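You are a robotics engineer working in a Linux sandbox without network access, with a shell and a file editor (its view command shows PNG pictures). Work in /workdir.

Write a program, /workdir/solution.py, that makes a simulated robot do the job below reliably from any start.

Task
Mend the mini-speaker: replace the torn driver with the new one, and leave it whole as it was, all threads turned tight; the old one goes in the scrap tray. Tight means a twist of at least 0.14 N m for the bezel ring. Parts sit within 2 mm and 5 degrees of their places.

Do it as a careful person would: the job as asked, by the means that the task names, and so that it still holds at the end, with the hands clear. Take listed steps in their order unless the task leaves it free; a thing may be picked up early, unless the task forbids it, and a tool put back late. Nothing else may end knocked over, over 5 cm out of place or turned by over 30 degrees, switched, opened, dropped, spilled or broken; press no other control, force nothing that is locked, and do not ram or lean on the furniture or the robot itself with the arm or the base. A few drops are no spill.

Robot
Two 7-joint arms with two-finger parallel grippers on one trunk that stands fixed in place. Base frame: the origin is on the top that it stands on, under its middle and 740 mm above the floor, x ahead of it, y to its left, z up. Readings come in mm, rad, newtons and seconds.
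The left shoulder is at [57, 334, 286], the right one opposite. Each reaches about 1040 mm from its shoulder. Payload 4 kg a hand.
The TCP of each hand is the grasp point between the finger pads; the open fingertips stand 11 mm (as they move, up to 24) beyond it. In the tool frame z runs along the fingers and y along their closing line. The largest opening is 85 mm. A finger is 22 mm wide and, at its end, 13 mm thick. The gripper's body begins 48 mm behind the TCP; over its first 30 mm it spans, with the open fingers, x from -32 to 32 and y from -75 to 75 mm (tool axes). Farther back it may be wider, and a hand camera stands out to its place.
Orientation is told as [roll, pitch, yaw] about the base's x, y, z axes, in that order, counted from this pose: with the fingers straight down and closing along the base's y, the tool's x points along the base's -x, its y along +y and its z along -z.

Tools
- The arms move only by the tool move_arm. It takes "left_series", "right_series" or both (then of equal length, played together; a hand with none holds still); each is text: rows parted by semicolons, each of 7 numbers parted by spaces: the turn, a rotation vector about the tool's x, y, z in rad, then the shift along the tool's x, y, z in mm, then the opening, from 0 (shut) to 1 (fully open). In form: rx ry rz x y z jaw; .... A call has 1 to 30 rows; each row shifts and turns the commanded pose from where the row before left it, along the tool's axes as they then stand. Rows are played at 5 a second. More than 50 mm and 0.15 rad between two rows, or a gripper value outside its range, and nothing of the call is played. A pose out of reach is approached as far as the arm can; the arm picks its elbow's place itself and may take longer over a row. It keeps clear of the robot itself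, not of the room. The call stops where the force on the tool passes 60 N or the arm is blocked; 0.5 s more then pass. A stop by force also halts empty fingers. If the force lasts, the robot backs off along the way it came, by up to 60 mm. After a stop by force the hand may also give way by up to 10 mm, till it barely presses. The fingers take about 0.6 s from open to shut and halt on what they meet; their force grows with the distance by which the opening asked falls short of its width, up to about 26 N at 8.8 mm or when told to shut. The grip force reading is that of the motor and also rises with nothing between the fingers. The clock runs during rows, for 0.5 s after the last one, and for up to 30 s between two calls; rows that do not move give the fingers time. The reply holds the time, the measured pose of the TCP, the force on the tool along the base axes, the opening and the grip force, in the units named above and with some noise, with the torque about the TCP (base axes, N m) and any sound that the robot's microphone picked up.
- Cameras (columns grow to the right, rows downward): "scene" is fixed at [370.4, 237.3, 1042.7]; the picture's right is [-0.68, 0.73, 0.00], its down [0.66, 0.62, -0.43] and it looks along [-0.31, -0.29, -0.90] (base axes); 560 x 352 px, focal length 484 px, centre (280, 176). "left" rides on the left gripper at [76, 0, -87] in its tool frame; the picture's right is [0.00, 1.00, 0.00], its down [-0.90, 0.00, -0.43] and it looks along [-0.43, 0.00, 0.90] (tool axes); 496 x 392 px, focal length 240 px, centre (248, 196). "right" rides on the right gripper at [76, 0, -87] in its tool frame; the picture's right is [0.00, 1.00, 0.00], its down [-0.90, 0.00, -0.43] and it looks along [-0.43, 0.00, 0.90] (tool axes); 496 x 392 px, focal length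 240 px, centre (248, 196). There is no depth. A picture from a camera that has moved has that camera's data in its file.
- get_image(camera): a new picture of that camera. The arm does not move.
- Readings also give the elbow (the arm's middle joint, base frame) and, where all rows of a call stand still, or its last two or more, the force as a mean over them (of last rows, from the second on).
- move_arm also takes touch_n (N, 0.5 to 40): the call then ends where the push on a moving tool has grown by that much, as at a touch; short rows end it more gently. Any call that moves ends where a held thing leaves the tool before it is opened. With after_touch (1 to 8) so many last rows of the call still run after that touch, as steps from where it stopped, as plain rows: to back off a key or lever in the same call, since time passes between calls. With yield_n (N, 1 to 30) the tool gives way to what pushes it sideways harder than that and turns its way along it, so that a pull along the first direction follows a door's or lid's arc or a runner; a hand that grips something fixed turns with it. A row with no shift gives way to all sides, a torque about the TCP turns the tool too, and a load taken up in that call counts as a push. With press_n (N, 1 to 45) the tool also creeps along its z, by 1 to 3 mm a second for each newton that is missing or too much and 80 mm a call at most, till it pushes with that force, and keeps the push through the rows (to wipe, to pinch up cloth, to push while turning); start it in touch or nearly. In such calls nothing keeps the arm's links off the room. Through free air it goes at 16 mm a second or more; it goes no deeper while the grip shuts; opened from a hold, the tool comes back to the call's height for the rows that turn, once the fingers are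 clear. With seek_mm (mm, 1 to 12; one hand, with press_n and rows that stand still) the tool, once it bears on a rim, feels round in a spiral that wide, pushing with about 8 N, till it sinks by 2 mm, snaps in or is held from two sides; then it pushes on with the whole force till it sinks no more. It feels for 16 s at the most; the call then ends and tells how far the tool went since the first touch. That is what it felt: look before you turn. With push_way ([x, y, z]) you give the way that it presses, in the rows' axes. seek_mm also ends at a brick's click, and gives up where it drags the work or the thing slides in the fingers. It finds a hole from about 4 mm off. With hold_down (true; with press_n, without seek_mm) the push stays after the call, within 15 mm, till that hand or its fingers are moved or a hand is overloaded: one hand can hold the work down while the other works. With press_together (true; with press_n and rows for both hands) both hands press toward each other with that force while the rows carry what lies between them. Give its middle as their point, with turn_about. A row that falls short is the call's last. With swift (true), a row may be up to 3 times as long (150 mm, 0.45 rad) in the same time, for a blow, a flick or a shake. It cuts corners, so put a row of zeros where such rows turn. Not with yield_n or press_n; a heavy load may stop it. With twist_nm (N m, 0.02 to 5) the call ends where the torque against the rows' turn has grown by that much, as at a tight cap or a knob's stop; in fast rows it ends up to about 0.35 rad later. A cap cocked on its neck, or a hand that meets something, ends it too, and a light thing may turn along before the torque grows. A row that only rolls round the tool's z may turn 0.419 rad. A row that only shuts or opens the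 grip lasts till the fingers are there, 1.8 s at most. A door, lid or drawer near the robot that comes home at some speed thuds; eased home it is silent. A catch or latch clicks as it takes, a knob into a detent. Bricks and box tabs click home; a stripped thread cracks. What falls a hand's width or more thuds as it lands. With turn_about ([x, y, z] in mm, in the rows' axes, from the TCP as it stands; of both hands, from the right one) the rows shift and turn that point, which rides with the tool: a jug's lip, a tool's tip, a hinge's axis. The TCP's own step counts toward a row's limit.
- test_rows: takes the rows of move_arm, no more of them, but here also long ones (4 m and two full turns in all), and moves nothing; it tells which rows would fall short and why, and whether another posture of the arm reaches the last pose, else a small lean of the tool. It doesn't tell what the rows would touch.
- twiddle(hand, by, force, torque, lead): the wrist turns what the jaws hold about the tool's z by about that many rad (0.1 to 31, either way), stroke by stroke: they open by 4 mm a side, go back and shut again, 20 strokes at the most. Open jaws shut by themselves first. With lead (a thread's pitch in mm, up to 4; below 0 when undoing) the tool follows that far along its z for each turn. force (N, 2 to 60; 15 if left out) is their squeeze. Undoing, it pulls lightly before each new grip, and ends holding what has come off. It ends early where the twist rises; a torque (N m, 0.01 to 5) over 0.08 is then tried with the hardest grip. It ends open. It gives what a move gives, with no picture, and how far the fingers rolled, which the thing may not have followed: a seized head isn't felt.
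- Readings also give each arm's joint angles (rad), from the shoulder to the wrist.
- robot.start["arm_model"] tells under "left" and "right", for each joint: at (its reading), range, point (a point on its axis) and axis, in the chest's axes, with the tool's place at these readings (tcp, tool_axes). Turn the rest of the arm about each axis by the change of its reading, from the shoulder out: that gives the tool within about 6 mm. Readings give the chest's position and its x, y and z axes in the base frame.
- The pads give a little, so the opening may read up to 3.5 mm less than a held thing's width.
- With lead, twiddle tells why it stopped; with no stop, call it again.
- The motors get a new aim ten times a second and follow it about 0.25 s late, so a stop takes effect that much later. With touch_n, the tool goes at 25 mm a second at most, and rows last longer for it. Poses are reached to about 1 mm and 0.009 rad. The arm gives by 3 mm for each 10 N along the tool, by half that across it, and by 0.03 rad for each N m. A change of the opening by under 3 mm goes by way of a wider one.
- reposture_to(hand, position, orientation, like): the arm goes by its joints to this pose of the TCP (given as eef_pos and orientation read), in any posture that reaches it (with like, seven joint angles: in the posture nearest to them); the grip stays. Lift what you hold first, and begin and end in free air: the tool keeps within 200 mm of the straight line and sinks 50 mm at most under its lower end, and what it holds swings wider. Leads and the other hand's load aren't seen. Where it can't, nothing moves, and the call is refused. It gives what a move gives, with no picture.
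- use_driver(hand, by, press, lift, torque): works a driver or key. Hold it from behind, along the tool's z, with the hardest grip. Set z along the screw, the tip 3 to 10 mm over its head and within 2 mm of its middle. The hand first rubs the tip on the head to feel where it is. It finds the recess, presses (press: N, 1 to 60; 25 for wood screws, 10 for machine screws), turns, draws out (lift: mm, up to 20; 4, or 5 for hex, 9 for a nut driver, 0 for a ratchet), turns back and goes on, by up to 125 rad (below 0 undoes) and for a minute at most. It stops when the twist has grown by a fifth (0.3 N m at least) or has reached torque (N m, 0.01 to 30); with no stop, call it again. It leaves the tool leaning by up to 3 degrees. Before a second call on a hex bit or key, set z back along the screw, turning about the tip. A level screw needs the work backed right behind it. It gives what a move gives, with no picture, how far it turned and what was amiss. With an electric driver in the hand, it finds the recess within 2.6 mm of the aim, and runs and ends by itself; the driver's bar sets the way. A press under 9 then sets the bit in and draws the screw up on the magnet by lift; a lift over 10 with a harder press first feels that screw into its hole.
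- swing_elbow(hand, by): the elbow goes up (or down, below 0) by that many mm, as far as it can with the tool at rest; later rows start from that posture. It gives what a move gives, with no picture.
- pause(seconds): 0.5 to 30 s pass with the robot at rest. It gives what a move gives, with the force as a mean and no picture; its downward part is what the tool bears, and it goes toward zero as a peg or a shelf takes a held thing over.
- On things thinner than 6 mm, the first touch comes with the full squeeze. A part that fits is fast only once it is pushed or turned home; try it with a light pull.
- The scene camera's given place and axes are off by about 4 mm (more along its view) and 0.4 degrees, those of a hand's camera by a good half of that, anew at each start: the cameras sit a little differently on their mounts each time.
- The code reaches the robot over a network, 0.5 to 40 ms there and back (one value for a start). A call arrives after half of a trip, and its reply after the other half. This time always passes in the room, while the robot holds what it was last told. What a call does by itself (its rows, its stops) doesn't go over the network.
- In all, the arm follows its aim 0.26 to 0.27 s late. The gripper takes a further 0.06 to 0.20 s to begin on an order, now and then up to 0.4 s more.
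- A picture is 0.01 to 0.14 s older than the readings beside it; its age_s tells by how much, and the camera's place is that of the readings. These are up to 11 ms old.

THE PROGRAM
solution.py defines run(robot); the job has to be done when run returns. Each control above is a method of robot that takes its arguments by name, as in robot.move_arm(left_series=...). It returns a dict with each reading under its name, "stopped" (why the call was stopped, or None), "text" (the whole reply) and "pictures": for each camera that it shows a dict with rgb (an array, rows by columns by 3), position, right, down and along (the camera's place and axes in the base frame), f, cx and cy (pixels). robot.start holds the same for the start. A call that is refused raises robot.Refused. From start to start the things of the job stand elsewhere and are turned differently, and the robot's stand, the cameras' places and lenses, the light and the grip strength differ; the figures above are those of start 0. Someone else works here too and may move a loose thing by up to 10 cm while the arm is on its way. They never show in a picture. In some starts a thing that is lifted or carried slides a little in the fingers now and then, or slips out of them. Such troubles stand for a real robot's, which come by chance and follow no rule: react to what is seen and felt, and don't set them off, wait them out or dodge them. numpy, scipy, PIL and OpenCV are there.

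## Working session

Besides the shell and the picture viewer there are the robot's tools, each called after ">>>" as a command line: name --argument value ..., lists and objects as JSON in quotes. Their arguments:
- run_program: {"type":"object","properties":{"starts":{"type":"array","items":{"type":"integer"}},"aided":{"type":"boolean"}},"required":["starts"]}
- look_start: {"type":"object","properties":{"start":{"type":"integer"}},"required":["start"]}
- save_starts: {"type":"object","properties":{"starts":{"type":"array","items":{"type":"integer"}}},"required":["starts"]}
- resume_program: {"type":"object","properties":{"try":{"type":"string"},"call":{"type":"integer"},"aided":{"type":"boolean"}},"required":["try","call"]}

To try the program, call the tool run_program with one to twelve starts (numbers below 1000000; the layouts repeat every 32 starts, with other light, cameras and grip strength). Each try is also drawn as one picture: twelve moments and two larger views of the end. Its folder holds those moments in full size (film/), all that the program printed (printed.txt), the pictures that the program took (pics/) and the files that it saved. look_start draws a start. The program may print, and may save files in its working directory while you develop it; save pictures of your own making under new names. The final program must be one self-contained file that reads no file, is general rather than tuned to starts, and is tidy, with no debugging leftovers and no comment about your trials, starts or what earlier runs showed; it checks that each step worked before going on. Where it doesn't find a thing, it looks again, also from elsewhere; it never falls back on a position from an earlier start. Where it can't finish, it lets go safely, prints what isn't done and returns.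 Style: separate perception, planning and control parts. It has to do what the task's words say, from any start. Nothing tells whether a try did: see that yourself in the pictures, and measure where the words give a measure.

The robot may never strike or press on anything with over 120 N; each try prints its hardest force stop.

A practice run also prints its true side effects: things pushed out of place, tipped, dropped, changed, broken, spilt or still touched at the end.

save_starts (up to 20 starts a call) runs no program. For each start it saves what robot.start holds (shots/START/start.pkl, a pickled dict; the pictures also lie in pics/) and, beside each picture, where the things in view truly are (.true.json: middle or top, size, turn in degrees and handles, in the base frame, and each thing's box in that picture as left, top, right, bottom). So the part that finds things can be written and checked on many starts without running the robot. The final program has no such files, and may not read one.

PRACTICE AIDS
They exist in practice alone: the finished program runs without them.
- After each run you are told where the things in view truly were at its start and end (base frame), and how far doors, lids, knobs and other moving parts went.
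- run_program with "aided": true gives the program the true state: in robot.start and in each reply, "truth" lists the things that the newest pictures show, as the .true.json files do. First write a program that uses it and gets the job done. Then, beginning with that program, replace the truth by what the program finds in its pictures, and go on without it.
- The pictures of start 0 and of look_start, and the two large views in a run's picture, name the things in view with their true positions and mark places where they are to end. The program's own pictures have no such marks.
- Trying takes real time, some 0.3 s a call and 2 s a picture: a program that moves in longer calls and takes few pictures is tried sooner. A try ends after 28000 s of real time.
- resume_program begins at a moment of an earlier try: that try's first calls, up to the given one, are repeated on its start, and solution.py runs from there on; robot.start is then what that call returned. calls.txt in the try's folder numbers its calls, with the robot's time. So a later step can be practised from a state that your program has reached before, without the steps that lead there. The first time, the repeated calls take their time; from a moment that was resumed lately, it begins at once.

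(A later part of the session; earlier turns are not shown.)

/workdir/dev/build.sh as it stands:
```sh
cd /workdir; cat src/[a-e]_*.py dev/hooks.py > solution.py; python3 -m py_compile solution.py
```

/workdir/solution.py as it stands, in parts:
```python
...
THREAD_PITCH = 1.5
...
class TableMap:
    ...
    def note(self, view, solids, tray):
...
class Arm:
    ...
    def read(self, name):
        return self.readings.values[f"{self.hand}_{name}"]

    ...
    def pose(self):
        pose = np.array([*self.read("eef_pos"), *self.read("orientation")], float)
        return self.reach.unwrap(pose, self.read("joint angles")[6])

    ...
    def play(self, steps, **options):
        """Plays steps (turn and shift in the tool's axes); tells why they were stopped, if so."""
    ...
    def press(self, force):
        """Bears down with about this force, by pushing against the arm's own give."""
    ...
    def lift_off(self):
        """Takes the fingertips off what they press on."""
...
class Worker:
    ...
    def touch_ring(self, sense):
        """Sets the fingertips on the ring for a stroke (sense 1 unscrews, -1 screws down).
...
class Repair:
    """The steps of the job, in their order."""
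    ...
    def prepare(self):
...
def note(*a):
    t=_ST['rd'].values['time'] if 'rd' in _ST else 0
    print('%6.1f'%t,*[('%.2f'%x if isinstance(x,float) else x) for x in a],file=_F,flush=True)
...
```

```bash
cd /workdir; cat src/c_plan.py src/d_arm.py
```

```text
# =============================================================================
# Planning
# =============================================================================

MARGIN = 10.0         # room that is wanted between hand and surroundings
LEAST_MARGIN = 2.0    # room without which a pose is not used
CLEAR_HEIGHT = 86.0   # above any loose thing, wherever it may have been moved
YAW_STEP = math.pi / 18
TURNING_OPENING = 49.0   # the fingertips then stand on the ring's top face


def grip_opening(part):
    return 2 * part.radius + 16


def release_opening(part):
    return 2 * part.radius + 9


def hand_points(opening, load=None):
    """Points on the outside of the hand and of its load, in the tool frame."""
    clouds = []
    for box in hand_boxes(opening):
        spacing = 13.0 if box[2][0] > -80 else 26.0
        ticks = [np.linspace(lo, hi, int(math.ceil((hi - lo) / spacing)) + 1) for lo, hi in box]
        grid = np.array(list(itertools.product(*ticks)))
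        on_face = np.isclose(grid[:, :, None], np.array(box, float)).any(axis=2)
        clouds.append(grid[on_face.sum(axis=1) >= 2])
    if load:
        clouds.append(load.rims(np.linspace(0, load.part.height, 4)))
    return np.vstack(clouds)


# The arm keeps clear of the robot itself as if the fingers were always wide open.
OPEN_FINGERS = np.array([[x, side * y, z] for side in (-1, 1) for x in (-12, 12)
                         for y, z in ((56, 10), (66, -27), (75, -42), (75, -78))], float)


def between(start, end, shift, turn):
    """Poses from start (left out) to end in equal steps of at most this shift and turn."""
    change = end - start
    count = max(1, math.ceil(max(np.linalg.norm(change[:3]) / shift,
                                 np.linalg.norm(change[3:]) / turn)))
    return start + np.arange(1, count + 1)[:, None] / count * change


class Reach:
    """Which poses one arm reaches with ease."""

    def __init__(self, start, hand):
        self.side = 1 if hand == "left" else -1
        self.shoulder = np.add(start["arm_model"][hand]["point"][1], start["chest position"])

    def wrist(self, poses):
        return poses[..., :3] - WRIST_LENGTH * tool_axes(poses)[..., 2] - self.shoulder

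    def bearing(self, poses):
        wrist = self.wrist(poses)
        return np.arctan2(wrist[..., 1], wrist[..., 0])

    def spare(self, poses):
        """How far the wrist is from being too near to the shoulder, or too far from it."""
        span = np.linalg.norm(self.wrist(poses), axis=-1)
        return np.minimum(span - 258.0, 690.0 - span)

    def yaws(self, xy):
        """The yaws at this place that leave the last joint well inside its range."""
        bearing = self.bearing(pose_at(xy, 0, 0))
        low, high = sorted(bearing + self.side * np.array([0.45, 5.0]))
        return np.arange(math.ceil(low / YAW_STEP), math.floor(high / YAW_STEP) + 1) * YAW_STEP

    def unwrap(self, pose, last_joint):
        """The same pose, with the yaw counted as the last joint is wound."""
        rough = self.bearing(pose) + self.side * (math.pi - last_joint)
        return np.append(pose[:5], rough + wrapped(pose[5] - rough))


class Planner:
    """Chooses poses and ways for one hand among the things on the table."""

    def __init__(self, reach, world):
        self.reach = reach
        self.world = world

    def room(self, poses, points, ignore=()):
        """For each pose, how far the points stay from all that is not to be touched."""
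        poses = np.atleast_2d(poses)
        cloud, fingers = (np.einsum("nij,kj->nki", tool_axes(poses), some) + poses[:, None, :3]
                          for some in (points, OPEN_FINGERS))
        gaps = [solid.gap(cloud).min(axis=1) for solid in self.world.obstacles(ignore)]
        gaps += [solid.gap(fingers).min(axis=1) for solid in ROBOT_BODY
                 if not isinstance(solid, Block)]
        return np.min(gaps + [self.reach.spare(poses) + MARGIN], axis=0)

    def column_room(self, poses, rise, points, ignore=()):
        """The same, for hands that go straight up from these poses by rise."""
        lifts = np.linspace(0, rise, int(rise // 25) + 2)
        return np.min([self.room(raised(poses, lift), points, ignore) for lift in lifts], axis=0)

    def route(self, start, goal, points, ignore=()):
        """The shortest of a family of ways (up, across, down) that keeps its distance."""
        ends = self.room([start, goal], points, ignore)
        wanted = min(MARGIN, ends.min() - 1.0)
        hanging = -min((points @ tool_axes(pose)[2]).min() for pose in (start, goal))
        lowest = hanging + CLEAR_HEIGHT if distance(start, goal) > 25 else 0.0
        best_room, best_way = -math.inf, None
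        for way in sorted(self.ways(start, goal, lowest), key=self.way_cost):
            poses = np.vstack([between(a, b, 12.0, 0.15) for a, b in zip(way, way[1:])])
            room = self.room(poses[::4], points, ignore).min()
            if room > best_room:
                room = self.room(poses, points, ignore).min()
            if room > best_room:
                best_room, best_way = room, way
            if room >= wanted:
                break
        if best_room < min(LEAST_MARGIN, wanted):
            raise Setback("there is no free way for the hand")
        return [b for a, b in zip(best_way, best_way[1:]) if not np.allclose(a, b, atol=1e-3)]

    @staticmethod
    def ways(start, goal, lowest):
        corners = [(start + goal)[:2] / 2 + [ahead, 0] for ahead in (0, 45, 90, 140)]
        corners += [np.array([x, y], float) for x in (140, 190) for y in (-120, 0, 120)]
        for z in [lowest] + [z for z in (135, 170, 220, 330) if z > lowest + 10]:
            up, over = at_height(start, max(start[2], z)), at_height(goal, max(goal[2], z))
            yield [start, up, over, goal]
            yield [start, up, np.append(up[:3], over[3:]), over, goal]
            yield [start, up, np.append(over[:3], up[3:]), over, goal]
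            for xy in corners:
                leaving, arriving = np.r_[xy, up[2:]], np.r_[xy, over[2:]]
                yield [start, up, (leaving + arriving) / 2, over, goal]
                yield [start, up, leaving, arriving, over, goal]

    @staticmethod
    def way_cost(way):
        steps = np.abs(np.diff(way, axis=0))
        return np.hypot(steps[:, 0], steps[:, 1]).sum() + 2 * steps[:, 2].sum() + 10 * len(way)

    def best_pose(self, poses, room, cost, what):
        """The cheapest of the poses, where lack of room counts as cost."""
        if room.max() < LEAST_MARGIN:
            raise Setback(f"the hand has no room to {what}")
        cost = cost + 0.6 * np.maximum(MARGIN - room, 0) + 0.03 * np.maximum(30 - room, 0)
        return poses[np.where(room < LEAST_MARGIN, math.inf, cost).argmin()]

    def view_cost(self, poses, target, rise):
        """A cost for poses from above which the camera would see the target badly."""
        eyes = raised(poses, rise)[:, :3] + tool_axes(poses) @ [76.0, 0.0, -87.0]
        rim = Cylinder(target, 25.0, target[2]).top_rim()[::2]
        shares = np.linspace(0.1, 1.0, 12)[:, None, None, None]
        rays = rim + shares * (eyes[:, None] - rim)
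        hidden = np.min([solid.gap(rays).min(axis=0) for solid in ROBOT_BODY], axis=0) < 2
        return 6.0 * hidden.mean(axis=1)

    def grip_pose(self, part, foot, yaw, ignore, leans=(0.0, 0.17, -0.17, 0.34, -0.34)):
        """How to grip a part whose foot is here, best at about this yaw."""
        poses = np.array([pose_at(foot, foot[2] + part.tips + 11 * abs(lean), y, pitch=lean)
                          for y in self.reach.yaws(foot) for lean in leans])
        poses[:, :3] -= tip_length(2 * part.radius) * tool_axes(poses)[..., 2]
        room = self.column_room(poses, 60.0, hand_points(grip_opening(part)), ignore)
        cost = 0.3 * np.abs(poses[:, 5] - yaw) + 20 * np.abs(poses[:, 4]) \
            + self.view_cost(poses, foot + [0, 0, part.height], 60.0)
        return self.best_pose(poses, room, cost, f"grip the {part.name}")

    def setting_poses(self, load, foot, lean=0.0):
        """For each yaw, the pose that has the load's foot here and the load upright.

        With a lean, the load's top leans away from the arm's shoulder by that much."""
        pitch = math.atan2(load.axis[0], -load.axis[2])
        outward = self.reach.bearing(pose_at(foot, 0, 0))
        poses = np.array([pose_at(foot, foot[2], yaw, -lean * math.sin(outward - yaw),
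                                  pitch + lean * math.cos(outward - yaw))
                          for yaw in self.reach.yaws(foot)])
        poses[:, :3] -= tool_axes(poses) @ load.foot
        return poses

    def setting_room(self, poses, load, ignore=()):
        return self.column_room(poses, 50.0, hand_points(release_opening(load.part), load), ignore)

    def seating_pose(self, load, foot, yaw):
        """How to set the load on the speaker, best at about this yaw."""
        poses = self.setting_poses(load, foot)
        cost = 0.3 * np.abs(poses[:, 5] - yaw) \
            + self.view_cost(poses, np.append(foot[:2], SHOULDER_HEIGHT), 55.0)
        room = self.column_room(poses, 50.0, hand_points(release_opening(load.part)), [SPEAKER])
        return self.best_pose(poses, room, cost, f"put the {load.part.name} on")

    def aside_pose(self, load, near, yaw, also_for=None):
        """How to lay the load on a bare spot of the table near a place."""
        spots = grid_around(*WORK_AREA, 10.0).reshape(-1, 2)
        feet = np.column_stack([spots, np.zeros(len(spots))])
        space = np.min([self.world.table.bare_radius(feet)]
                       + [solid.gap(feet) for solid in self.world.solids()], axis=0)
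        space -= load.part.radius
        upright = np.column_stack([spots, np.zeros((len(spots), 4))])
        spare = np.min([reach.spare(raised(upright, 25.0))
                        for reach in (self.reach, also_for or self.reach)], axis=0)
        from_robot = np.min([solid.gap(feet) for solid in ROBOT_BODY], axis=0)
        cost = np.linalg.norm(spots - near[:2], axis=1) + 2.5 * np.maximum(50 - space, 0) \
            + np.maximum(50 - spare, 0) + np.maximum(120 - from_robot, 0)
        usable = np.flatnonzero((space > 15) & (spare > 0))
        for index in usable[np.argsort(cost[usable])][:40]:
            poses = self.setting_poses(load, feet[index])
            room = self.setting_room(poses, load)
            if (room > MARGIN).sum() >= 3:
                return self.best_pose(poses, room, 0.3 * np.abs(poses[:, 5] - yaw), "let go")
        raise Trouble(f"there is no bare spot for the {load.part.name}")

    def scrap_pose(self, load, yaw):
        """How to lay the load in the tray: in its middle and upright, as far as the arm allows."""
        tray = self.world.tray
        spots = grid_around(tray.centre, 24.0, 12.0).reshape(-1, 2)
        spots = spots[tray.inset(spots) > TRAY_WALL + load.part.radius + 6]
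        poses, cost = [], []
        for spot, lean in itertools.product(spots, (0.0, 0.08, 0.16, 0.24, 0.32, 0.42)):
            foot = np.append(spot, TRAY_FLOOR + load.part.radius * lean)
            some = self.setting_poses(load, foot, lean)[::2]
            some = some[self.reach.spare(some) > 0]
            poses.extend(some)
            cost.extend(0.08 * distance(spot, tray.centre) + 12 * lean
                        + 0.3 * np.abs(some[:, 5] - yaw))
        if not poses:
            raise Trouble("the tray is out of reach")
        cheapest = np.argsort(cost)[:250]
        poses, cost = np.array(poses)[cheapest], np.array(cost)[cheapest]
        return self.best_pose(poses, self.setting_room(poses, load), cost, "reach into the tray")

    def turning_range(self, xy):
        """The widest range of yaws through which the fingertips can turn the ring here."""
        yaws = self.reach.yaws(xy)
        poses = np.array([pose_at(xy, SPEAKER.height + tip_length(TURNING_OPENING), yaw)
                          for yaw in yaws])
        free = self.column_room(poses, 20.0, hand_points(TURNING_OPENING), [SPEAKER]) > 6.0
        runs, count = ndimage.label(free)
        if not count:
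            return yaws[0], yaws[0]
        widest = yaws[runs == 1 + np.bincount(runs)[1:].argmax()]
        return widest[0], widest[-1]

    def roomier_place(self, foot):
        """A place close by where the speaker's ring turns through a wide range; None if here."""
        best, best_score = None, min(np.ptp(self.turning_range(foot)), 2.2)
        if best_score >= 2.2:
            return None
        for reach, angle in itertools.product((20.0, 30.0, 40.0), np.arange(12) * math.pi / 6):
            place = foot + reach * np.array([math.cos(angle), math.sin(angle), 0.0])
            space = min(solid.gap(place) for solid in self.world.obstacles([SPEAKER]))
            if space > SPEAKER.radius + 8:
                score = min(np.ptp(self.turning_range(place)), 3.2) - 0.02 * reach
                if score > best_score:
                    best, best_score = place, score
        return best


# =============================================================================
# Control
# =============================================================================

STIFFNESS = 2.5   # N for each mm that the tool is sent into what it touches


class Readings:
    """Makes the robot's calls and keeps their newest readings."""

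    def __init__(self, robot):
        self.robot = robot
        self.values = dict(robot.start)

    def call(self, name, **arguments):
        reply = getattr(self.robot, name)(**arguments)
        self.values.update(reply)
        return reply["stopped"]


class Arm:
    """Moves one arm and its fingers."""

    def __init__(self, readings, hand):
        self.readings = readings
        self.hand = hand
        self.reach = Reach(readings.robot.start, hand)
        self.jaw = FULL_OPENING   # the opening that is asked for
        self.resisted = False     # whether the last turn ended at its twist

    def read(self, name):
        return self.readings.values[f"{self.hand}_{name}"]

    @property
    def pose(self):
        pose = np.array([*self.read("eef_pos"), *self.read("orientation")], float)
        return self.reach.unwrap(pose, self.read("joint angles")[6])

    @property
    def opening(self):
        return self.read("width")

    @property
    def push(self):
        """The force with which the tool bears on what is under it."""
        return self.read("wrist_force")[2]

    def solids(self):
        pose, elbow = self.pose, np.array(self.read("elbow"), float)
        along = tool_axes(pose)[:, 2]
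        return [Rod(self.reach.shoulder, elbow, 65.0),
                Rod(pose[:3] - 80 * along, pose[:3] - WRIST_LENGTH * along, 95.0)]

    def play(self, steps, **options):
        """Plays steps (turn and shift in the tool's axes); tells why they were stopped, if so."""
        jaw = min(self.jaw / FULL_OPENING, 1.0)
        rows = [" ".join(f"{value:.4f}" for value in (*step, jaw)) for step in steps]
        for first in range(0, len(rows), 30):
            series = {f"{self.hand}_series": "; ".join(rows[first:first + 30])}
            stopped = self.readings.call("move_arm", **series, **options)
            if stopped:
                return stopped
        return None

    def rest(self, rows=1):
        self.play(np.zeros((rows, 6)))

    def set_jaw(self, opening):
        self.jaw = opening
        self.rest()

    def weight(self):
        self.rest(6)
        return -self.push

    def move(self, goal, shift=40.0, **options):
        """Goes straight to the goal; tells why it was stopped, if so."""
        start = self.pose
        poses = np.vstack([start, between(start, goal, shift, 0.14)])
        axes = tool_axes(poses)
        turns = Rotation.from_matrix(axes[:-1].transpose(0, 2, 1) @ axes[1:]).as_rotvec()
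        shifts = np.einsum("nji,nj->ni", axes[:-1], np.diff(poses[:, :3], axis=0))
        return self.play(np.hstack([turns, shifts]), **options)

    def travel(self, goal, shift=40.0):
        """Goes to the goal through free air and makes sure that it got there."""
        for _ in range(3):
            if self.move(goal, shift):
                raise Setback(f"the {self.hand} arm was stopped on its way")
            error = self.pose - goal
            if np.linalg.norm(error[:3]) < 7 and np.abs(error[3:]).max() < 0.04:
                return
        raise Setback(f"the {self.hand} arm cannot reach where it should")

    def nudge(self, goal, **options):
        """A short move to the goal's height. Errors as small as the arm's own scatter are
        corrected only in part, since correcting them fully would add to that scatter."""
        pose = self.pose
        error = goal - pose
        across = np.clip(np.linalg.norm(error[:2]) / 2.0, 0.3, 1.0)
        turning = np.clip(np.linalg.norm(error[3:]) / 0.025, 0.3, 1.0)
        return self.move(pose + error * [across, across, 1.0, *[turning] * 3], 3.5, **options)

    def home_in(self, goal, tolerance=0.6):
        """Corrects the pose until it is right; tells whether it touched something."""
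        for _ in range(8):
            if np.linalg.norm((self.pose - goal) * [1, 1, 0.4, 25, 25, 5]) < tolerance:
                break
            if self.nudge(goal, touch_n=4):
                return True
        return False

    def feel_down(self, line, lowest, step=3.0):
        """Sinks along the vertical through a pose until it touches; tells whether it did."""
        for _ in range(math.ceil((self.pose[2] - lowest) / step) + 4):
            if self.pose[2] < lowest + 0.7:
                return False
            goal = at_height(line, max(self.pose[2] - step, lowest))
            if self.nudge(goal, touch_n=3) or self.push > 3:
                return True
        raise Setback(f"the {self.hand} arm cannot sink")

    def ease_up(self, line, rise):
        """Rises along the vertical through a pose, in steps that keep close to it."""
        for z in np.linspace(0, rise, math.ceil(rise / 6) + 1)[1:] + self.pose[2]:
            if self.nudge(at_height(line, z)):
                raise Setback(f"the {self.hand} hand was stopped as it rose")

    def press(self, force):
        """Bears down with about this force, by pushing against the arm's own give."""
        for _ in range(4):
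            missing = force - self.push
            if abs(missing) < 2.0:
                break
            rows = math.ceil(abs(missing) / STIFFNESS / 2)
            self.play([[0, 0, 0, 0, 0, missing / STIFFNESS / rows]] * rows)

    def lift_off(self):
        """Takes the fingertips off what they press on."""
        clear = self.pose[2] + 12.0
        for _ in range(4):
            rise = max(self.push, 0.0) / STIFFNESS + clear - self.pose[2]
            if rise < 3.0:
                break
            rows = math.ceil(rise / 4)
            self.play([[0, 0, 0, 0, 0, -rise / rows]] * rows)

    def turn(self, angle, step, twist=None):
        """Turns about the vertical as a ring on its thread does; returns how far it got."""
        if abs(angle) < 0.05:
            return 0.0
        before, rows = self.pose[5], math.ceil(abs(angle) / step)
        row = [0, 0, -angle / rows, 0, 0, -angle / rows * THREAD_PITCH / (2 * math.pi)]
        stopped = self.play([row] * rows, **({"twist_nm": twist} if twist else {}))
        self.resisted = bool(stopped) and "torque" in stopped
        return self.pose[5] - before

    def picture(self):
        return self.readings.robot.get_image(camera=self.hand)["pictures"][self.hand]
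```

```bash
cd /workdir; cat dev/hooks.py dev/sub.py dev/sm.py dev/th.py dev/tr.sh dev/replay.py dev/e8.py dev/p4.py
```

```text
# ---- development hooks
import pickle as _pk, traceback as _tb
np.set_printoptions(precision=2,suppress=True,linewidth=200)
_LOG=[]; _T={}; _F=open('notes.txt','w'); _ST={}
def note(*a):
    t=_ST['rd'].values['time'] if 'rd' in _ST else 0
    print('%6.1f'%t,*[('%.2f'%x if isinstance(x,float) else x) for x in a],file=_F,flush=True)
_ri=Readings.__init__
def _init(self,robot): _ri(self,robot); _ST['rd']=self
Readings.__init__=_init
_rc=Readings.call
_C=open('trace.txt','w')
def _call(self,name,**k):
    r=_rc(self,name,**k); h='left' if 'left_series' in k or k.get('hand')=='left' else 'right'; v=self.values
    print(v['time'],h[0],v[h+'_eef_pos'],v[h+'_orientation'],'F',v[h+'_wrist_force'],'M',v[h+'_moment'][2],'w',v[h+'_width'],'el',round(v[h+'_elbow'][2]),'q',np.round(v[h+'_joint angles'],1),{a:b for a,b in k.items() if 'series' not in a},(r or '')[:80],
          ' / '.join(l for l in v['text'].split('\n') if not l.startswith(('left','right','chest','time','stopped'))),file=_C,flush=True)
    return r
Readings.call=_call
def _picture(self):
    r=self.readings.robot.get_image(camera=self.hand); _ST['pic']=dict(r['pictures'][self.hand]); _ST['truth']=r.get('truth',[])
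    return r['pictures'][self.hand]
Arm.picture=_picture
_tv=Arm.travel
def _travel(self,goal,*a):
    try: _tv(self,goal,*a)
    except Setback as e:
        if 'cannot reach' in str(e):
            p=self.pose; A=tool_axes(p); row=np.r_[Rotation.from_matrix(A.T@tool_axes(goal)).as_rotvec(),(goal-p)[:3]@A,min(self.jaw/85,1)]
            note('SHORT',p,goal,self.read('joint angles'),self.readings.robot.test_rows(**{self.hand+'_series':' '.join('%.4f'%v for v in row)})['text'])
        raise
Arm.travel=_travel
_look=Worker.look
_NAMES={'speaker':'mini-speaker body'}
def _wlook(self):
    before={p.name:v for p,v in self.world.places.items()}; stack=[p.name for p in self.world.stack]
    seen=_look(self); T={t['name']:t for t in _ST['truth']}; o=[]
    for p,v in self.world.places.items():
        t=T.get(_NAMES.get(p.name,p.name))
        if p in seen: o.append('%s %s'%(p.name[:4],np.round(v,1))+(' err %s'%np.round(v[:2]-t['centre'][:2],1) if t else ''))
        elif v is None: o.append(p.name[:4]+' LOST')
    if TRAY in seen: o.append('tray %s'%np.round(self.world.tray.centre))
    for n,t in T.items():
        if 'centre' in t and any(k in n for k in('body','bezel','cap','new d','torn d','tray')):
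            c=np.array(t['centre']); old=_T.get(n); _T[n]=c
            if old is not None and np.linalg.norm(c-old)>12 and ('body' in n or 'tray' in n or ('new d' in n and c[2]<20 and old[2]<20)): o.append('MOVED %s %s->%s'%(n,old,c))
            if any(p.name==n and v is None for p,v in self.world.places.items()): o.append('TRUE %s %s'%(n,c))
        if 'centre' in t and any(k in n for k in('body','bezel','cap','new d','torn d')) and t.get('tilt',0)>4: o.append('TILT %s %s %s'%(n,t['centre'],t['tilt']))
    if self.load and self.load.part in SHAPES:
        l2,q=measure_load(self.load_view,self.load); o.append('LOAD %s d %s tilt %.3f q %.2f'%(self.load.part.name[:4],np.round(l2.foot-self.load.foot,1),l2.axis[0]-self.load.axis[0],q))
    note('look',len(_LOG),*o)
    ld=self.load
    _LOG.append(dict(pic=_ST['pic'],truth=_ST['truth'],hand=self.arm.hand,pose=self.arm.pose,opening=self.arm.opening,error=self.eye.error.copy(),calibrated=self.eye.calibrated,
        load=ld and (ld.part.name,ld.foot,ld.axis,ld.width),before=before,stack=stack,after={p.name:v for p,v in self.world.places.items()},time=self.arm.readings.values['time'],in_tool=tuple(self.eye.in_tool)))
    return seen
Worker.look=_wlook
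_run=run
def run(robot):
    _ti=Trouble.__init__
    def ti(self,*a): _ti(self,*a); note('TROUBLE',*a,[f.name for f in _tb.extract_stack()[-6:-1]])
    Trouble.__init__=ti
    try: _run(robot)
    finally: _pk.dump(_LOG,open('log.pkl','wb'))
def sub(f,a,b):
    f='/workdir/src/'+{'a':'a_head','b':'b_see','c':'c_plan','d':'d_arm','e':'e_job'}[f]+'.py' if len(f)==1 else f
    s=open(f).read(); assert s.count(a)==1,(f,a,s.count(a)); open(f,'w').write(s.replace(a,b))
import sys,re,glob,pickle,numpy as np
v='-v' in sys.argv
for f in sorted([f for a in sys.argv[1:] if a!='-v' for f in glob.glob(f'runs/{a}*')],key=lambda f:(f[:8],int(f.split('start')[-1]))):
    try: lines=open(f+'/notes.txt').read().split('\n')
    except OSError: continue
    o=[]; tight=[]
    for l in lines:
        l=l.strip(); t=l.split(' ')[0]
        if 'TROUBLE' in l or 'SHORT' in l or 'NOTE' in l: o.append(l[:260])
        for m in re.finditer(r'(MOVED [^\]]*\]->\[[^\]]*\]|TILT [^\]]*\] \d+|TRUE [^\]]*\])',l):
            if not(m[1].startswith('TILT') and 'LOAD' in l) and (not o or m[1] not in ' '.join(o)): o.append(t+' '+m[1])
        if v and re.search(r' (seat|seated|load) ',l): o.append(l[:200])
        m=re.search(r'turned (\S+) (True|False) \[.*, (\S+)\] (\S+)',l)
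        if m: tight.append('%s%s/%s/%s'%(m[1],'!' if m[2]=='True' else '',m[3],m[4]))
    print(f[5:],'|',' '.join(tight[-5:]))
    for l in o: print('    ',re.sub(r'\s+',' ',l))
import sys,re,glob,pickle,numpy as np
for f in sorted([f for a in sys.argv[1:] for f in glob.glob(f'runs/{a}*')],key=lambda f:(f[:8],int(f.split('start')[-1]))):
    try: L=pickle.load(open(f+'/log.pkl','rb'))
    except OSError: continue
    ev=[(float(m[1]),float(m[2]),m[3]) for m in re.finditer(r'([\d.]+) turned (\S+) (True|False)',open(f+'/notes.txt').read())]
    o=[];prev=None;tot=0
    for e in L:
        if e['stack'][-1:]!=['bezel ring'] or 'new driver' not in e['stack']: continue
        T={t['name']:t for t in e['truth']}
        if 'bezel ring' not in T or 'mini-speaker body' not in T: continue
        r,b=T['bezel ring']['yaw'],T['mini-speaker body']['yaw']
        if prev:
            s=[x for x in ev if prev[2]<x[0]<e['time']]; cmd=sum(x[1] for x in s)
            d=np.radians(r-b-prev[0]+prev[1]); d=(d-cmd-1+np.pi)%(2*np.pi)+cmd+1-np.pi; tot+=d
            if s: o.append('%.2f%s>%.2f(b%d)'%(-cmd,'!'*(s[-1][2]=='True'),-d,(b-prev[1]+180)%360-180))
        prev=(r,b,e['time'])
    print(f[5:],'total %.2f'%-tot,' '.join(o))
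# tr.sh run t0 t1
awk -v a=$2 -v b=$3 '$1>=a && $1<=b' runs/$1/trace.txt | sed "s/{'touch_n': \(.\)}/T\1/; s/stopped in row/row/; s/(.* hand): //; s/{}//; s/, / /g" | cut -c1-${4:-150}
from vis import *
def replay(folder,upto=None,start=None):
    L=pickle.load(open(folder+'/log.pkl','rb')); n=int(folder.rstrip('/').split('start')[-1])%32
    st=pickle.load(open(f'shots/{n}/start.pkl','rb'))
    w=S.World(); P={p.name:p for p in (S.RING,S.CAP,S.NEW_DRIVER,S.TORN_DRIVER,S.SPEAKER)}
    views=[]
    for e in L[:upto]:
        eye=S.Eye(st,e['hand']); eye.in_tool=S.Camera(*e['in_tool']); eye.error=e['error']; eye.calibrated=e['calibrated']
        ld=e['load'] and S.Load(P[e['load'][0]],*e['load'][1:])
        w.stack=[P[k] for k in e['stack']]; w.places={P[k]:v for k,v in e['before'].items()}
        v,lv=eye.views(e['pic'],e['opening'],ld); seen=w.update(v,eye.calibrated); views.append((v,lv,ld,seen))
    return L,st,w,views
from replay import *
for s in (8,3,0,1,4):
    L,st,w,views=replay(f'runs/026_start{s}',upto=22)
    for k,(v,lv,ld,seen) in enumerate(views):
        if ld:
            l2,q=S.measure_load(lv,ld); e=L[k]; t={t['name']:t for t in e['truth']}[ld.part.name]
            print(s,k,l2.foot-ld.foot,l2.axis-ld.axis,q,'true',(np.array(t['centre'])-e['pose'][:3])@S.tool_axes(e['pose'])-(ld.foot+ld.axis*ld.part.height/2),t.get('tilt'))
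        if S.TORN_DRIVER.name in L[k]['before']: print(s,k,S.TORN_DRIVER in seen,end='; ')

_st=Repair.screw_tight
def _screw(self):
    _st(self); worker=self.worker
    for F,tw in((33,.22),(42,.3),(42,.3),(42,.3),(48,.42),(48,.42)):
        height,room=worker.touch_ring(-1); arm=worker.arm; arm.press(F); turned=arm.turn(-min(room,1.5),0.04,tw)
        note("turned", turned, arm.resisted, arm.read("moment"), height - self.tight_height); arm.lift_off()
Repair.screw_tight=_screw
Repair.MOST_SETBACKS=8
```

```bash
cd /workdir; python3 dev/th.py 027 030; python3 dev/sm.py -v 027 030 | cut -c1-220
```

```text
027_start0 total 12.60 4.26>4.26(b-2) 4.36>4.33(b-1) 3.86>3.72(b-6) 0.02!>0.07(b1) 0.15!>0.09(b-1) 0.20!>0.14(b-1)
027_start1 total 13.82 4.54>4.45(b-1) 4.54>4.50(b0) 4.54>4.50(b0) 0.47!>0.35(b-14) 0.06!>-0.00(b-1) 0.05!>0.02(b0)
027_start2 total 13.82 4.36>4.31(b0) 4.36>4.33(b-1) 4.36>4.35(b0) 0.95!>0.82(b-10) 0.05!>0.02(b0) 0.08!>-0.00(b-1)
027_start3 total 0.00 
027_start5 total 13.79 4.36>4.35(b0) 4.36>4.33(b-1) 3.06>3.09(b0) 0.54!>0.54(b-5) 0.13!>0.14(b0) 1.00>0.98(b-1) 0.39!>0.37(b0)
027_start6 total 13.40 4.37>4.36(b0) 4.36>4.33(b0) 4.36>4.29(b-1) 0.59!>0.42(b-15) 0.01!>-0.00(b-1) 0.03!>-0.00(b0)
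027_start7 total 12.46 4.36>4.33(b-1) 1.64>1.73(b0) 4.37>4.36(b0) 1.86!>1.88(b-4) 0.14!>0.12(b-1) 0.02!>0.03(b0)
027_start9 total 12.62 4.53>4.50(b0) 4.54>4.54(b0) 3.78!>3.28(b-27) 0.32!>0.30(b-1) 0.01!>-0.00(b0)
030_start7 total 12.57 4.37>4.36(b0) 4.36>4.35(b0) 3.68!>3.56(b-12) 0.16!>0.16(b-1) 0.10!>0.12(b0) 0.04!>0.02(b0) 0.03!>-0.00(b0) 0.01!>0.02(b0) 0.02!>-0.02(b-1) 0.15!>0.02(b-3) 0.01!>-0.02(b-1)
030_start9 total 12.58 4.53>4.50(b-1) 4.53>4.52(b0) 3.55!>3.32(b-14) 0.10!>0.10(b0) 0.02!>0.05(b0) 0.10!>0.09(b0) 0.06!>0.02(b0) 0.01!>-0.00(b0) 0.04!>-0.02(b-1) 0.07!>-0.00(b-1) 0.12!>-0.00(b0)
030_start10 total 13.82 4.36>4.33(b0) 4.36>4.26(b-1) 4.36>4.29(b0) 1.14!>0.94(b-18) 0.05!>0.02(b-1) 0.07!>-0.00(b-3) 0.05!>-0.00(b-1) 0.07!>-0.02(b-2) 0.06!>0.02(b-2) 0.05!>-0.02(b-2) 0.12!>-0.00(b-5)
030_start11 total 13.82 4.36>4.33(b-1) 4.37>4.36(b0) 4.37>4.33(b-1) 0.94!>0.80(b-11) 0.04!>-0.00(b0) 0.01!>-0.00(b0) 0.01!>-0.00(b0) 0.07!>-0.00(b-1) 0.06!>-0.00(b0) 0.07!>-0.02(b-1) 0.10!>0.02(b0) 0.11!>-0.00(b-1)
027_start0 | -4.36/0.04/2.30 -3.86/0.0/1.30 -0.02!/0.02/0.10 -0.15!/0.01/-0.10 -0.20!/0.03/0.00
     64.2 MOVED mini-speaker body [116. 34. 27.]->[137. 35. 27.]
     263.6 load new driver [-0.32 -0. 38.2 ] [-0.82 0.59 37.75] [-0. 0. -1.] [-0. 0. -1.] 0.85
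     274.3 seat new driver [-0.42 -0.22 0.2 ] -0.30
     278.8 seated [0.01 0.29 0.69]
     298.9 load mesh cap [ 0.22 -0. 23.4 ] [-1.2 0.55 24.25] [-0. 0. -1.] [-0.01 0. -1. ] 0.86
     306.4 seat mesh cap [-0.11 -0.31 0.7 ] 1.00
     310.7 seated [ 1.35 -0.14 -1.7 ]
     328.4 load bezel ring [-0.28 0. 27.3 ] [ 0.29 0.64 26.62] [ 0. 0. -1.] [-0.01 0. -1. ] 0.92
     339.6 seat bezel ring [-0.54 -0.78 -0.1 ] 0.80
     345.9 seated None
027_start1 | -4.54/0.0/1.80 -4.54/0.01/0.80 -0.47!/-0.02/-0.30 -0.06!/0.02/-0.40 -0.05!/0.04/-0.50
     66.2 MOVED mini-speaker body [108. -10. 27.]->[138. -9. 27.]
     268.2 load new driver [-0.21 0. 38.8 ] [ 0.09 0.59 37.89] [ 0. 0. -1.] [ 0.01 0. -1. ] 0.80
     278.3 seat new driver [-0.27 0.57 0. ] 0.60
     283.1 seated [-0.02 0.33 0.05]
     302.3 load mesh cap [-0.4 -0. 23.2] [-1.63 0.53 23.68] [-0. 0. -1.] [-0. 0. -1.] 0.68
     308.8 seat mesh cap [-0.43 0.41 0. ] 0.60
     313.8 seated [ 0.88 0.61 -1.37]
     335.0 load bezel ring [ 0.33 0. 27.59] [ 0.7 0.8 26.52] [ 0. -0. -1.] [-0.01 0. -1. ] 0.81
     345.7 seat bezel ring [ 0.12 -0.06 3.21] 0.20
     351.9 seated None
027_start2 | -4.36/-0.03/1.60 -4.36/-0.01/0.80 -0.95!/0.03/-0.40 -0.05!/0.01/-0.60 -0.08!/0.01/-0.40
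     69.5 MOVED mini-speaker body [ 152. -214. 27.]->[ 169. -204. 27.]
     281.5 load new driver [ 0.23 -0. 38.3 ] [-0.43 0.38 38.03] [-0. 0. -1.] [ 0.01 0. -1. ] 0.88
     293.3 seat new driver [-0.41 -0.15 0.1 ] 0.40
     298.0 seated [-0.11 0.46 0.63]
     318.1 load mesh cap [ 0.55 -0. 23.6 ] [-0.29 0.39 19.91] [-0. 0. -1.] [ 0.01 0. -1. ] 0.72
     326.4 seat mesh cap [ 0.23 -0.2 -3.3 ] 1.00
     328.2 TROUBLE the mesh cap does not go into its seat ['run', 'run', 'work', 'bring', 'seat']
     328.2 TROUBLE the mesh cap does not go into its seat ['run', 'run', 'work', 'bring', 'seat']
     332.1 load mesh cap [ 0.55 -0. 23.6 ] [-1.8 0.29 24.55] [-0. 0. -1.] [-0.01 0. -1. ] 0.55
     339.4 seat mesh cap [-0.05 -0.58 -3.5 ] 1.70
     341.4 TROUBLE the mesh cap does not go into its seat ['run', 'run', 'work', 'bring', 'seat']
     341.4 TROUBLE the mesh cap does not go into its seat ['run', 'run', 'work', 'bring', 'seat']
     345.2 load mesh cap [ 0.55 -0. 23.6 ] [-0.02 0.41 19.81] [-0. 0. -1.] [ 0.03 0. -1. ] 1.00
     354.4 seat mesh cap [-0.19 -0.03 -3.7 ] 1.60
     356.2 TROUBLE the mesh cap does not go into its seat ['run', 'run', 'work', 'bring', 'seat']
     356.2 TROUBLE the mesh cap does not go into its seat ['run', 'run', 'work', 'bring', 'seat']
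     360.2 load mesh cap [ 0.55 -0. 23.6 ] [ 0.08 0.39 19.7 ] [-0. 0. -1.] [ 0.03 0. -1. ] 1.00
     368.7 seat mesh cap [ 0.38 0.96 -3.7 ] 0.50
     373.4 seated [ 0.3 0.56 -1.06]
     391.2 load bezel ring [ 0.04 0. 28.09] [ 1.43 0.35 27.49] [ 0. 0. -1.] [-0. 0. -1.] 0.88
     404.2 seat bezel ring [-0.27 -0.04 0.31] 0.00
     410.9 seated None
027_start3 | 
     242.5 load new driver [ 0.1 0. 38.7] [ 3.14 -0.18 39.56] [-0. 0. -1.] [ 0.01 0. -1. ] 0.55
     250.2 seat new driver [-0.42 -0.2 7.9 ] 0.90
     252.1 TROUBLE the new driver does not go into its seat ['run', 'run', 'work', 'bring', 'seat']
     252.1 TROUBLE the new driver does not go into its seat ['run', 'run', 'work', 'bring', 'seat']
     256.4 load new driver [ 0.1 0. 38.7] [ 3.15 -0.19 39.47] [-0. 0. -1.] [ 0.01 0. -1. ] 0.56
     264.2 seat new driver [-0.34 -0.06 8.1 ] -0.10
     266.1 TROUBLE the new driver does not go into its seat ['run', 'run', 'work', 'bring', 'seat']
     266.1 TROUBLE the new driver does not go into its seat ['run', 'run', 'work', 'bring', 'seat']
     270.4 load new driver [ 0.1 0. 38.7] [ 3.22 -0.17 39.54] [-0. 0. -1.] [ 0.01 0. -1. ] 0.54
     278.5 seat new driver [0.42 0.11 7.7 ] 1.10
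     280.4 TROUBLE the new driver does not go into its seat ['run', 'run', 'work', 'bring', 'seat']
     280.4 TROUBLE the new driver does not go into its seat ['run', 'run', 'work', 'bring', 'seat']
     284.7 load new driver [ 0.1 0. 38.7] [ 3.11 -0.2 39.56] [-0. 0. -1.] [ 0.01 0. -1. ] 0.54
     292.7 seat new driver [ 0.49 -0.15 8. ] 0.60
     294.6 TROUBLE the new driver does not go into its seat ['run', 'run', 'work', 'bring', 'seat']
     294.6 TROUBLE the new driver does not go into its seat ['run', 'run', 'work', 'bring', 'seat']
     299.0 load new driver [ 0.1 0. 38.7] [ 3.1 -0.2 39.62] [-0. 0. -1.] [ 0.01 0. -1. ] 0.54
     307.3 seat new driver [-0.28 -0.29 8.1 ] -0.60
     309.2 TROUBLE the new driver does not go into its seat ['run', 'run', 'work', 'bring', 'seat']
     309.2 TROUBLE the new driver does not go into its seat ['run', 'run', 'work', 'bring', 'seat']
     313.4 load new driver [ 0.1 0. 38.7] [ 3.06 -0.2 39.65] [-0. 0. -1.] [ 0.01 0. -1. ] 0.53
     321.0 seat new driver [ 0.26 -0.3 8. ] -0.40
     322.9 TROUBLE the new driver does not go into its seat ['run', 'run', 'work', 'bring', 'seat']
     322.9 TROUBLE the new driver does not go into its seat ['run', 'run', 'work', 'bring', 'seat']
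     327.1 load new driver [ 0.1 0. 38.7] [ 3.07 -0.19 39.65] [-0. 0. -1.] [ 0.01 0. -1. ] 0.53
     334.6 seat new driver [0.46 0.13 8. ] 0.10
     336.6 TROUBLE the new driver does not go into its seat ['run', 'run', 'work', 'bring', 'seat']
     336.6 TROUBLE the new driver does not go into its seat ['run', 'run', 'work', 'bring', 'seat']
027_start5 | -3.06/0.01/0.70 -0.54!/-0.01/0.00 -0.13!/0.01/-0.10 -1.00/0.04/0.00 -0.39!/0.05/-0.30
     259.6 load new driver [-0.57 -0. 39. ] [-0.55 -0.54 38.26] [ 0. 0. -1.] [ 0. 0. -1.] 0.94
     270.8 seat new driver [-0.52 -0.87 -0. ] -0.10
     275.3 seated [-0.62 -0.1 -0.15]
     292.2 load mesh cap [ 0.46 0. 24.1 ] [-0.29 0.74 22.55] [ 0. -0. -1.] [ 0.01 0. -1. ] 0.45
     301.4 seat mesh cap [ 0.79 -0.86 -3.7 ] 0.10
     303.3 TROUBLE the mesh cap does not go into its seat ['run', 'run', 'work', 'bring', 'seat']
     303.3 TROUBLE the mesh cap does not go into its seat ['run', 'run', 'work', 'bring', 'seat']
     307.6 load mesh cap [ 0.46 0. 24.1 ] [ 0.1 0.8 22.22] [ 0. -0. -1.] [ 0.01 0. -1. ] 0.52
     315.1 seat mesh cap [ 1.09 0.19 -3.4 ] -0.20
     317.1 TROUBLE the mesh cap does not go into its seat ['run', 'run', 'work', 'bring', 'seat']
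     317.1 TROUBLE the mesh cap does not go into its seat ['run', 'run', 'work', 'bring', 'seat']
     321.2 load mesh cap [ 0.46 0. 24.1 ] [-2.41 -0.26 25.33] [ 0. -0. -1.] [-0. 0. -1.] 0.47
     330.3 seat mesh cap [-0.02 -0.38 -3.9 ] -0.20
     332.2 TROUBLE the mesh cap does not go into its seat ['run', 'run', 'work', 'bring', 'seat']
     332.2 TROUBLE the mesh cap does not go into its seat ['run', 'run', 'work', 'bring', 'seat']
     336.3 load mesh cap [ 0.46 0. 24.1 ] [-2.57 -0.27 25.4 ] [ 0. -0. -1.] [-0. 0. -1.] 0.54
     343.7 seat mesh cap [ 0.55 0.59 -4. ] 1.00
     345.6 TROUBLE the mesh cap does not go into its seat ['run', 'run', 'work', 'bring', 'seat']
     345.6 TROUBLE the mesh cap does not go into its seat ['run', 'run', 'work', 'bring', 'seat']
     349.8 load mesh cap [ 0.46 0. 24.1 ] [-0.73 0.59 22.97] [ 0. -0. -1.] [ 0. 0. -1.] 0.43
     359.7 seat mesh cap [ 0.31 0.41 -3.9 ] 1.10
     361.6 TROUBLE the mesh cap does not go into its seat ['run', 'run', 'work', 'bring', 'seat']
     361.6 TROUBLE the mesh cap does not go into its seat ['run', 'run', 'work', 'bring', 'seat']
     365.6 load mesh cap [ 0.46 0. 24.1 ] [-0.44 0.83 22.62] [ 0. -0. -1.] [ 0.01 0. -1. ] 0.48
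     375.0 seat mesh cap [-0.14 0.32 -3.8 ] -0.40
     379.6 seated [-1.23 0.12 -1.37]
     399.7 load bezel ring [ 0.72 -0. 27. ] [ 1.2 -0.38 26.38] [ 0. -0. -1.] [ 0. 0. -1.] 1.00
     410.6 seat bezel ring [-0.49 -0.68 3.9 ] 0.10
     417.1 seated None
027_start6 | -4.36/-0.05/2.00 -4.36/0.04/1.10 -0.59!/0.02/0.00 -0.01!/0.06/0.00 -0.03!/0.02/0.20
     71.8 MOVED mini-speaker body [109. 17. 27.]->[139. 17. 27.]
     277.0 load new driver [-0.16 -0. 38.8 ] [ 0.14 0.11 38. ] [ 0. 0. -1.] [ 0.01 0. -1. ] 0.83
     286.9 seat new driver [0.02 0.39 0.2 ] 0.00
     291.4 seated [-0.05 0.54 0.3 ]
     311.7 load mesh cap [ 0.03 0. 23.4 ] [-0.29 -0.01 23.87] [ 0. 0. -1.] [-0. 0. -1.] 0.72
     318.7 seat mesh cap [ 0.18 -0.07 0.2 ] -0.30
     323.4 seated [ 1.04 0.41 -1.66]
     340.7 load bezel ring [ 0.37 -0. 27.6 ] [ 1.15 0.2 26.69] [ 0. 0. -1.] [-0. 0. -1.] 0.59
     351.9 seat bezel ring [ 0.46 -0.32 0.2 ] -1.10
     358.3 seated None
027_start7 | -1.64/0.02/2.60 -4.37/0.01/1.90 -1.86!/-0.04/1.00 -0.14!/0.04/0.70 -0.02!/-0.03/0.60
     240.1 load new driver [-0.56 -0. 38.99] [ 0.15 -0.42 38.61] [ 0. 0. -1.] [ 0.01 0. -1. ] 0.98
     252.1 seat new driver [0.2 0.12 0.1 ] 0.10
     256.4 seated [-0.32 0.21 0.49]
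     274.4 load mesh cap [-0.21 0. 23.21] [-0.67 -0.41 24.02] [ 0. 0. -1.] [-0. 0. -1.] 0.72
     281.3 seat mesh cap [-0.4 -0.45 -0.21] -0.50
     285.8 seated [ 0.12 -0.58 -1.23]
     308.2 load bezel ring [ 0.44 -0. 26.8 ] [ 2.02 -0.51 26. ] [ 0. 0. -1.] [-0.01 0. -1. ] 1.00
     320.3 seat bezel ring [-0.32 0.8 0.2 ] -0.80
     327.0 seated None
027_start9 | -4.53/0.05/3.40 -4.54/0.0/2.20 -3.78!/0.01/1.00 -0.32!/-0.02/0.20 -0.01!/0.0/0.30
     78.9 MOVED mini-speaker body [ 95. -63. 27.]->[ 95. -83. 27.]
     290.8 load new driver [-0.78 0. 38.2 ] [ 0.54 -0.26 37.73] [ 0. 0. -1.] [ 0. 0. -1.] 0.96
     306.8 seat new driver [ 0.83 -0.26 0. ] 0.30
     311.4 seated [0.47 0.11 0.17]
     333.1 load mesh cap [-0.67 -0. 23.3 ] [-0.93 -0.18 23.99] [ 0. -0. -1.] [-0. 0. -1.] 0.43
     340.0 seat mesh cap [0.12 0.03 0.09] 0.40
     344.8 seated [-0.09 0.57 -1.33]
     361.9 load bezel ring [ 0.18 0. 27.2 ] [ 1.31 -0.22 26.15] [ 0. -0. -1.] [-0.01 0. -1. ] 0.70
     374.0 seat bezel ring [-0.09 -0.24 0.1 ] 0.70
     380.3 seated None
030_start7 | -0.03!/-0.03/0.20 -0.01!/-0.05/0.10 -0.02!/0.06/0.20 -0.15!/-0.01/0.00 -0.01!/0.02/0.00
     236.5 load new driver [ 0.37 -0. 39. ] [ 0.39 -0.22 38.6 ] [-0. -0. -1.] [ 0.01 0. -1. ] 0.96
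     246.9 seat new driver [ 0.02 -0.62 -0.1 ] 0.00
     251.2 seated [-0. -0.21 0.49]
     270.3 load mesh cap [ 0.34 -0. 23.5 ] [-0.23 -0.26 24.52] [-0. -0. -1.] [-0. 0. -1.] 0.68
     278.8 seat mesh cap [-0.15 -0.13 -0.1 ] 0.40
     283.3 seated [ 0.57 -0.23 -1.38]
     306.9 load bezel ring [ 0.31 -0. 27.4 ] [ 1.26 -0.23 26.69] [ 0. 0. -1.] [-0.01 0. -1. ] 1.00
     318.2 seat bezel ring [-0.1 -0.1 0.2] 0.10
     324.3 seated None
030_start9 | -0.06!/0.02/0.10 -0.01!/-0.01/-0.40 -0.04!/0.01/0.10 -0.07!/0.02/0.20 -0.12!/0.0/0.30
     72.5 MOVED mini-speaker body [ 95. -63. 27.]->[ 95. -83. 27.]
     283.7 TROUBLE the fingers did not close on the new driver ['run', 'run', 'work', 'bring', 'pick']
     287.8 MOVED new driver [ 131. -156. 14.]->[ 129. -211. 14.]
     307.3 load new driver [ 0.02 -0. 38.9 ] [ 1.41 -0.07 38.44] [ 0. 0. -1.] [ 0. 0. -1.] 0.96
     320.1 seat new driver [-0.85 -0.01 -0.1 ] 0.20
     324.7 seated [-0.62 0.38 -0.15]
     343.8 load mesh cap [-0.34 0. 24.31] [-0.88 0.01 25.05] [-0. -0. -1.] [-0.01 0. -1. ] 0.47
     350.9 seat mesh cap [ 0.8 -0.32 -0. ] 0.90
     355.5 seated [ 0.59 0.24 -1.26]
     371.8 load bezel ring [-0.1 0. 27.8] [ 1.39 -0.03 26.82] [ 0.01 0. -1. ] [-0.01 0. -1. ] 0.65
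     385.7 seat bezel ring [-0.14 0.04 0.4 ] -0.60
     391.9 seated None
030_start10 | -0.07!/0.02/0.10 -0.06!/-0.01/-0.20 -0.05!/-0.07/0.00 -0.12!/0.02/0.10 -1.49/0.24/-0.10
     250.3 load new driver [-0.31 0. 39. ] [ 0.39 -0.14 38.46] [-0. 0. -1.] [-0.01 0. -1. ] 0.91
     259.9 seat new driver [-0.07 -0.46 0.2 ] 0.20
     264.1 seated [-0.04 -0.5 0.57]
     282.5 load mesh cap [ 0.48 -0. 23.9 ] [ 0.94 -0.17 24.83] [-0. 0. -1.] [-0.01 0. -1. ] 0.57
     290.1 seat mesh cap [ 0.49 0.09 -0.2 ] 0.70
     294.7 seated [-0.37 -0.08 -1.41]
     311.3 load bezel ring [ 0.49 -0. 26.39] [ 2.97 -0.06 26.27] [-0. 0. -1.] [-0.01 0. -1. ] 0.85
     323.3 seat bezel ring [0.08 0.17 0.3 ] 0.60
     329.4 seated None
     550.0 TROUBLE the left arm was stopped on its way ['run', 'withdraw', 'go', '_travel', 'travel']
030_start11 | -0.07!/0.0/-0.10 -0.06!/0.05/-0.20 -0.07!/0.01/-0.10 -0.10!/0.04/-0.10 -0.11!/0.04/0.10
     238.4 load new driver [ 0.6 0. 38.49] [ 0.14 -0.22 37.67] [-0. -0. -1.] [-0. 0. -1.] 0.99
     247.5 seat new driver [-0.15 0.08 -0.09] 0.50
     251.8 seated [0.09 0.36 0.89]
     278.5 load mesh cap [ 0.64 -0. 25.45] [-0.65 -0.16 26.36] [-0.17 -0. -0.99] [-0.18 0. -0.98] 0.50
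     285.4 seat mesh cap [-0.37 -0.32 0.09] -0.40
     290.5 seated [-1.08 -0.69 -1.24]
     312.6 load bezel ring [ 0.44 0. 27.3 ] [ 0.89 -0.29 26.64] [-0. -0. -1.] [-0.01 0. -1. ] 0.62
     324.1 seat bezel ring [ 0.09 -0.37 0.4 ] -0.10
     330.3 seated None
```

```bash
cd /workdir; cat > dev/p5.py <<'EOF'

def _rel(worker):
    T={t['name']:t for t in worker.arm.readings.values.get('truth',[])}
    try: return T['bezel ring']['yaw'],T['mini-speaker body']['yaw'],T['bezel ring']['centre'][2]
    except KeyError: return None
def _curve(worker,sense,steps,limit):
    arm=worker.arm; y0=arm.pose[5]
    for s in steps:
        arm.play([[0,0,-sense*s/2,0,0,-sense*s/2*THREAD_PITCH/6.283]]*2)
        m=arm.read('moment')[2]
        note('curve',sense,'%.3f'%(arm.pose[5]-y0),'M',m,'F',arm.push,'z',arm.pose[2],_rel(worker))
        if abs(m)>limit: break
        arm.press(33)
def _work(self):
    self.prepare(); worker=self.worker
    h,room=worker.touch_ring(1); arm=worker.arm; note('start',_rel(worker),room); arm.press(33)
    _curve(worker,1,[.02]*8+[.04]*8+[.15]*10,0.6)
    _curve(worker,-1,[.15]*8+[.04]*70,0.33)
    note('again')
    _curve(worker,1,[.02]*10+[.04]*8+[.15]*10,0.6)
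    arm.lift_off()
Repair.work=_work
EOF
sh dev/build.sh; cat dev/p5.py >> solution.py
```

```text
(no output)
```

>>> run_program --starts '[7,10]' --aided true

```text
start 7: the program ran to its end; ended at 148 s after 141 calls; force stops 0; side effects: none; picture: runs/031_start7/film.png
truly, at the start (base frame, mm): mini-speaker body middle [133.0, -14.0, 27.0], turned -141.0 degrees; new driver middle [185.0, -131.0, 14.0], turned 139.0 degrees; mesh cap middle [133.0, -14.0, 68.0], turned -141.0 degrees; bezel ring middle [133.0, -14.0, 61.0], turned -141.0 degrees; can scrap top [71.0, -194.0, 4.0], turned -102.0 degrees; lid middle [550.0, -480.0, 153.0], turned -70.0 degrees; penetrating oil can middle [550.0, -480.0, 81.0], turned -70.0 degrees; leaflet middle [393.0, -51.0, 133.0], turned -107.0 degrees; glue bottle middle [550.0, 320.0, 88.0], turned -90.0 degrees
truly, at the end (base frame, mm): mini-speaker body middle [133.0, -19.0, 27.0], turned -134.0 degrees; new driver middle [185.0, -131.0, 14.0], turned 139.0 degrees; mesh cap middle [133.0, -19.0, 68.0], turned -134.0 degrees; bezel ring middle [133.0, -19.0, 61.0], turned -27.0 degrees; torn driver middle [133.0, -19.0, 53.0], turned -134.0 degrees; can scrap top [71.0, -194.0, 4.0], turned -102.0 degrees; scrap tray middle [71.0, -194.0, 14.0], turned -102.0 degrees; leaflet middle [393.0, -51.0, 133.0], turned -107.0 degrees; lid middle [550.0, -480.0, 153.0], turned -70.0 degrees; cross screwdriver middle [250.0, 369.0, 101.0], turned -90.0 degrees; penetrating oil can middle [550.0, -480.0, 81.0], turned -70.0 degrees

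start 10: the program ran to its end; ended at 141 s after 130 calls; force stops 0; side effects: none; picture: runs/031_start10/film.png
truly, at the start (base frame, mm): mini-speaker body middle [29.0, -160.0, 27.0], turned -88.0 degrees; new driver middle [38.0, -84.0, 14.0], turned 87.0 degrees; mesh cap middle [29.0, -160.0, 68.0], turned -88.0 degrees; bezel ring middle [29.0, -160.0, 61.0], turned -88.0 degrees; torn driver middle [29.0, -160.0, 53.0], turned -88.0 degrees; can scrap top [120.0, 160.0, 4.0], turned -90.0 degrees; lid middle [550.0, -430.0, 153.0], turned -70.0 degrees; penetrating oil can middle [550.0, -430.0, 81.0], turned -70.0 degrees; leaflet middle [344.0, -1.0, 133.0], turned -75.0 degrees
truly, at the end (base frame, mm): mini-speaker body middle [27.0, -166.0, 27.0], turned -85.0 degrees; new driver middle [38.0, -84.0, 14.0], turned 87.0 degrees; mesh cap middle [27.0, -166.0, 68.0], turned -85.0 degrees; bezel ring middle [27.0, -166.0, 61.0], turned 26.0 degrees; torn driver middle [27.0, -166.0, 53.0], turned -85.0 degrees; can scrap top [120.0, 160.0, 4.0], turned -90.0 degrees; lid middle [550.0, -430.0, 153.0], turned -70.0 degrees; leaflet middle [344.0, -1.0, 133.0], turned -75.0 degrees; scrap tray middle [120.0, 160.0, 14.0], turned -90.0 degrees; penetrating oil can middle [550.0, -430.0, 81.0], turned -70.0 degrees
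```

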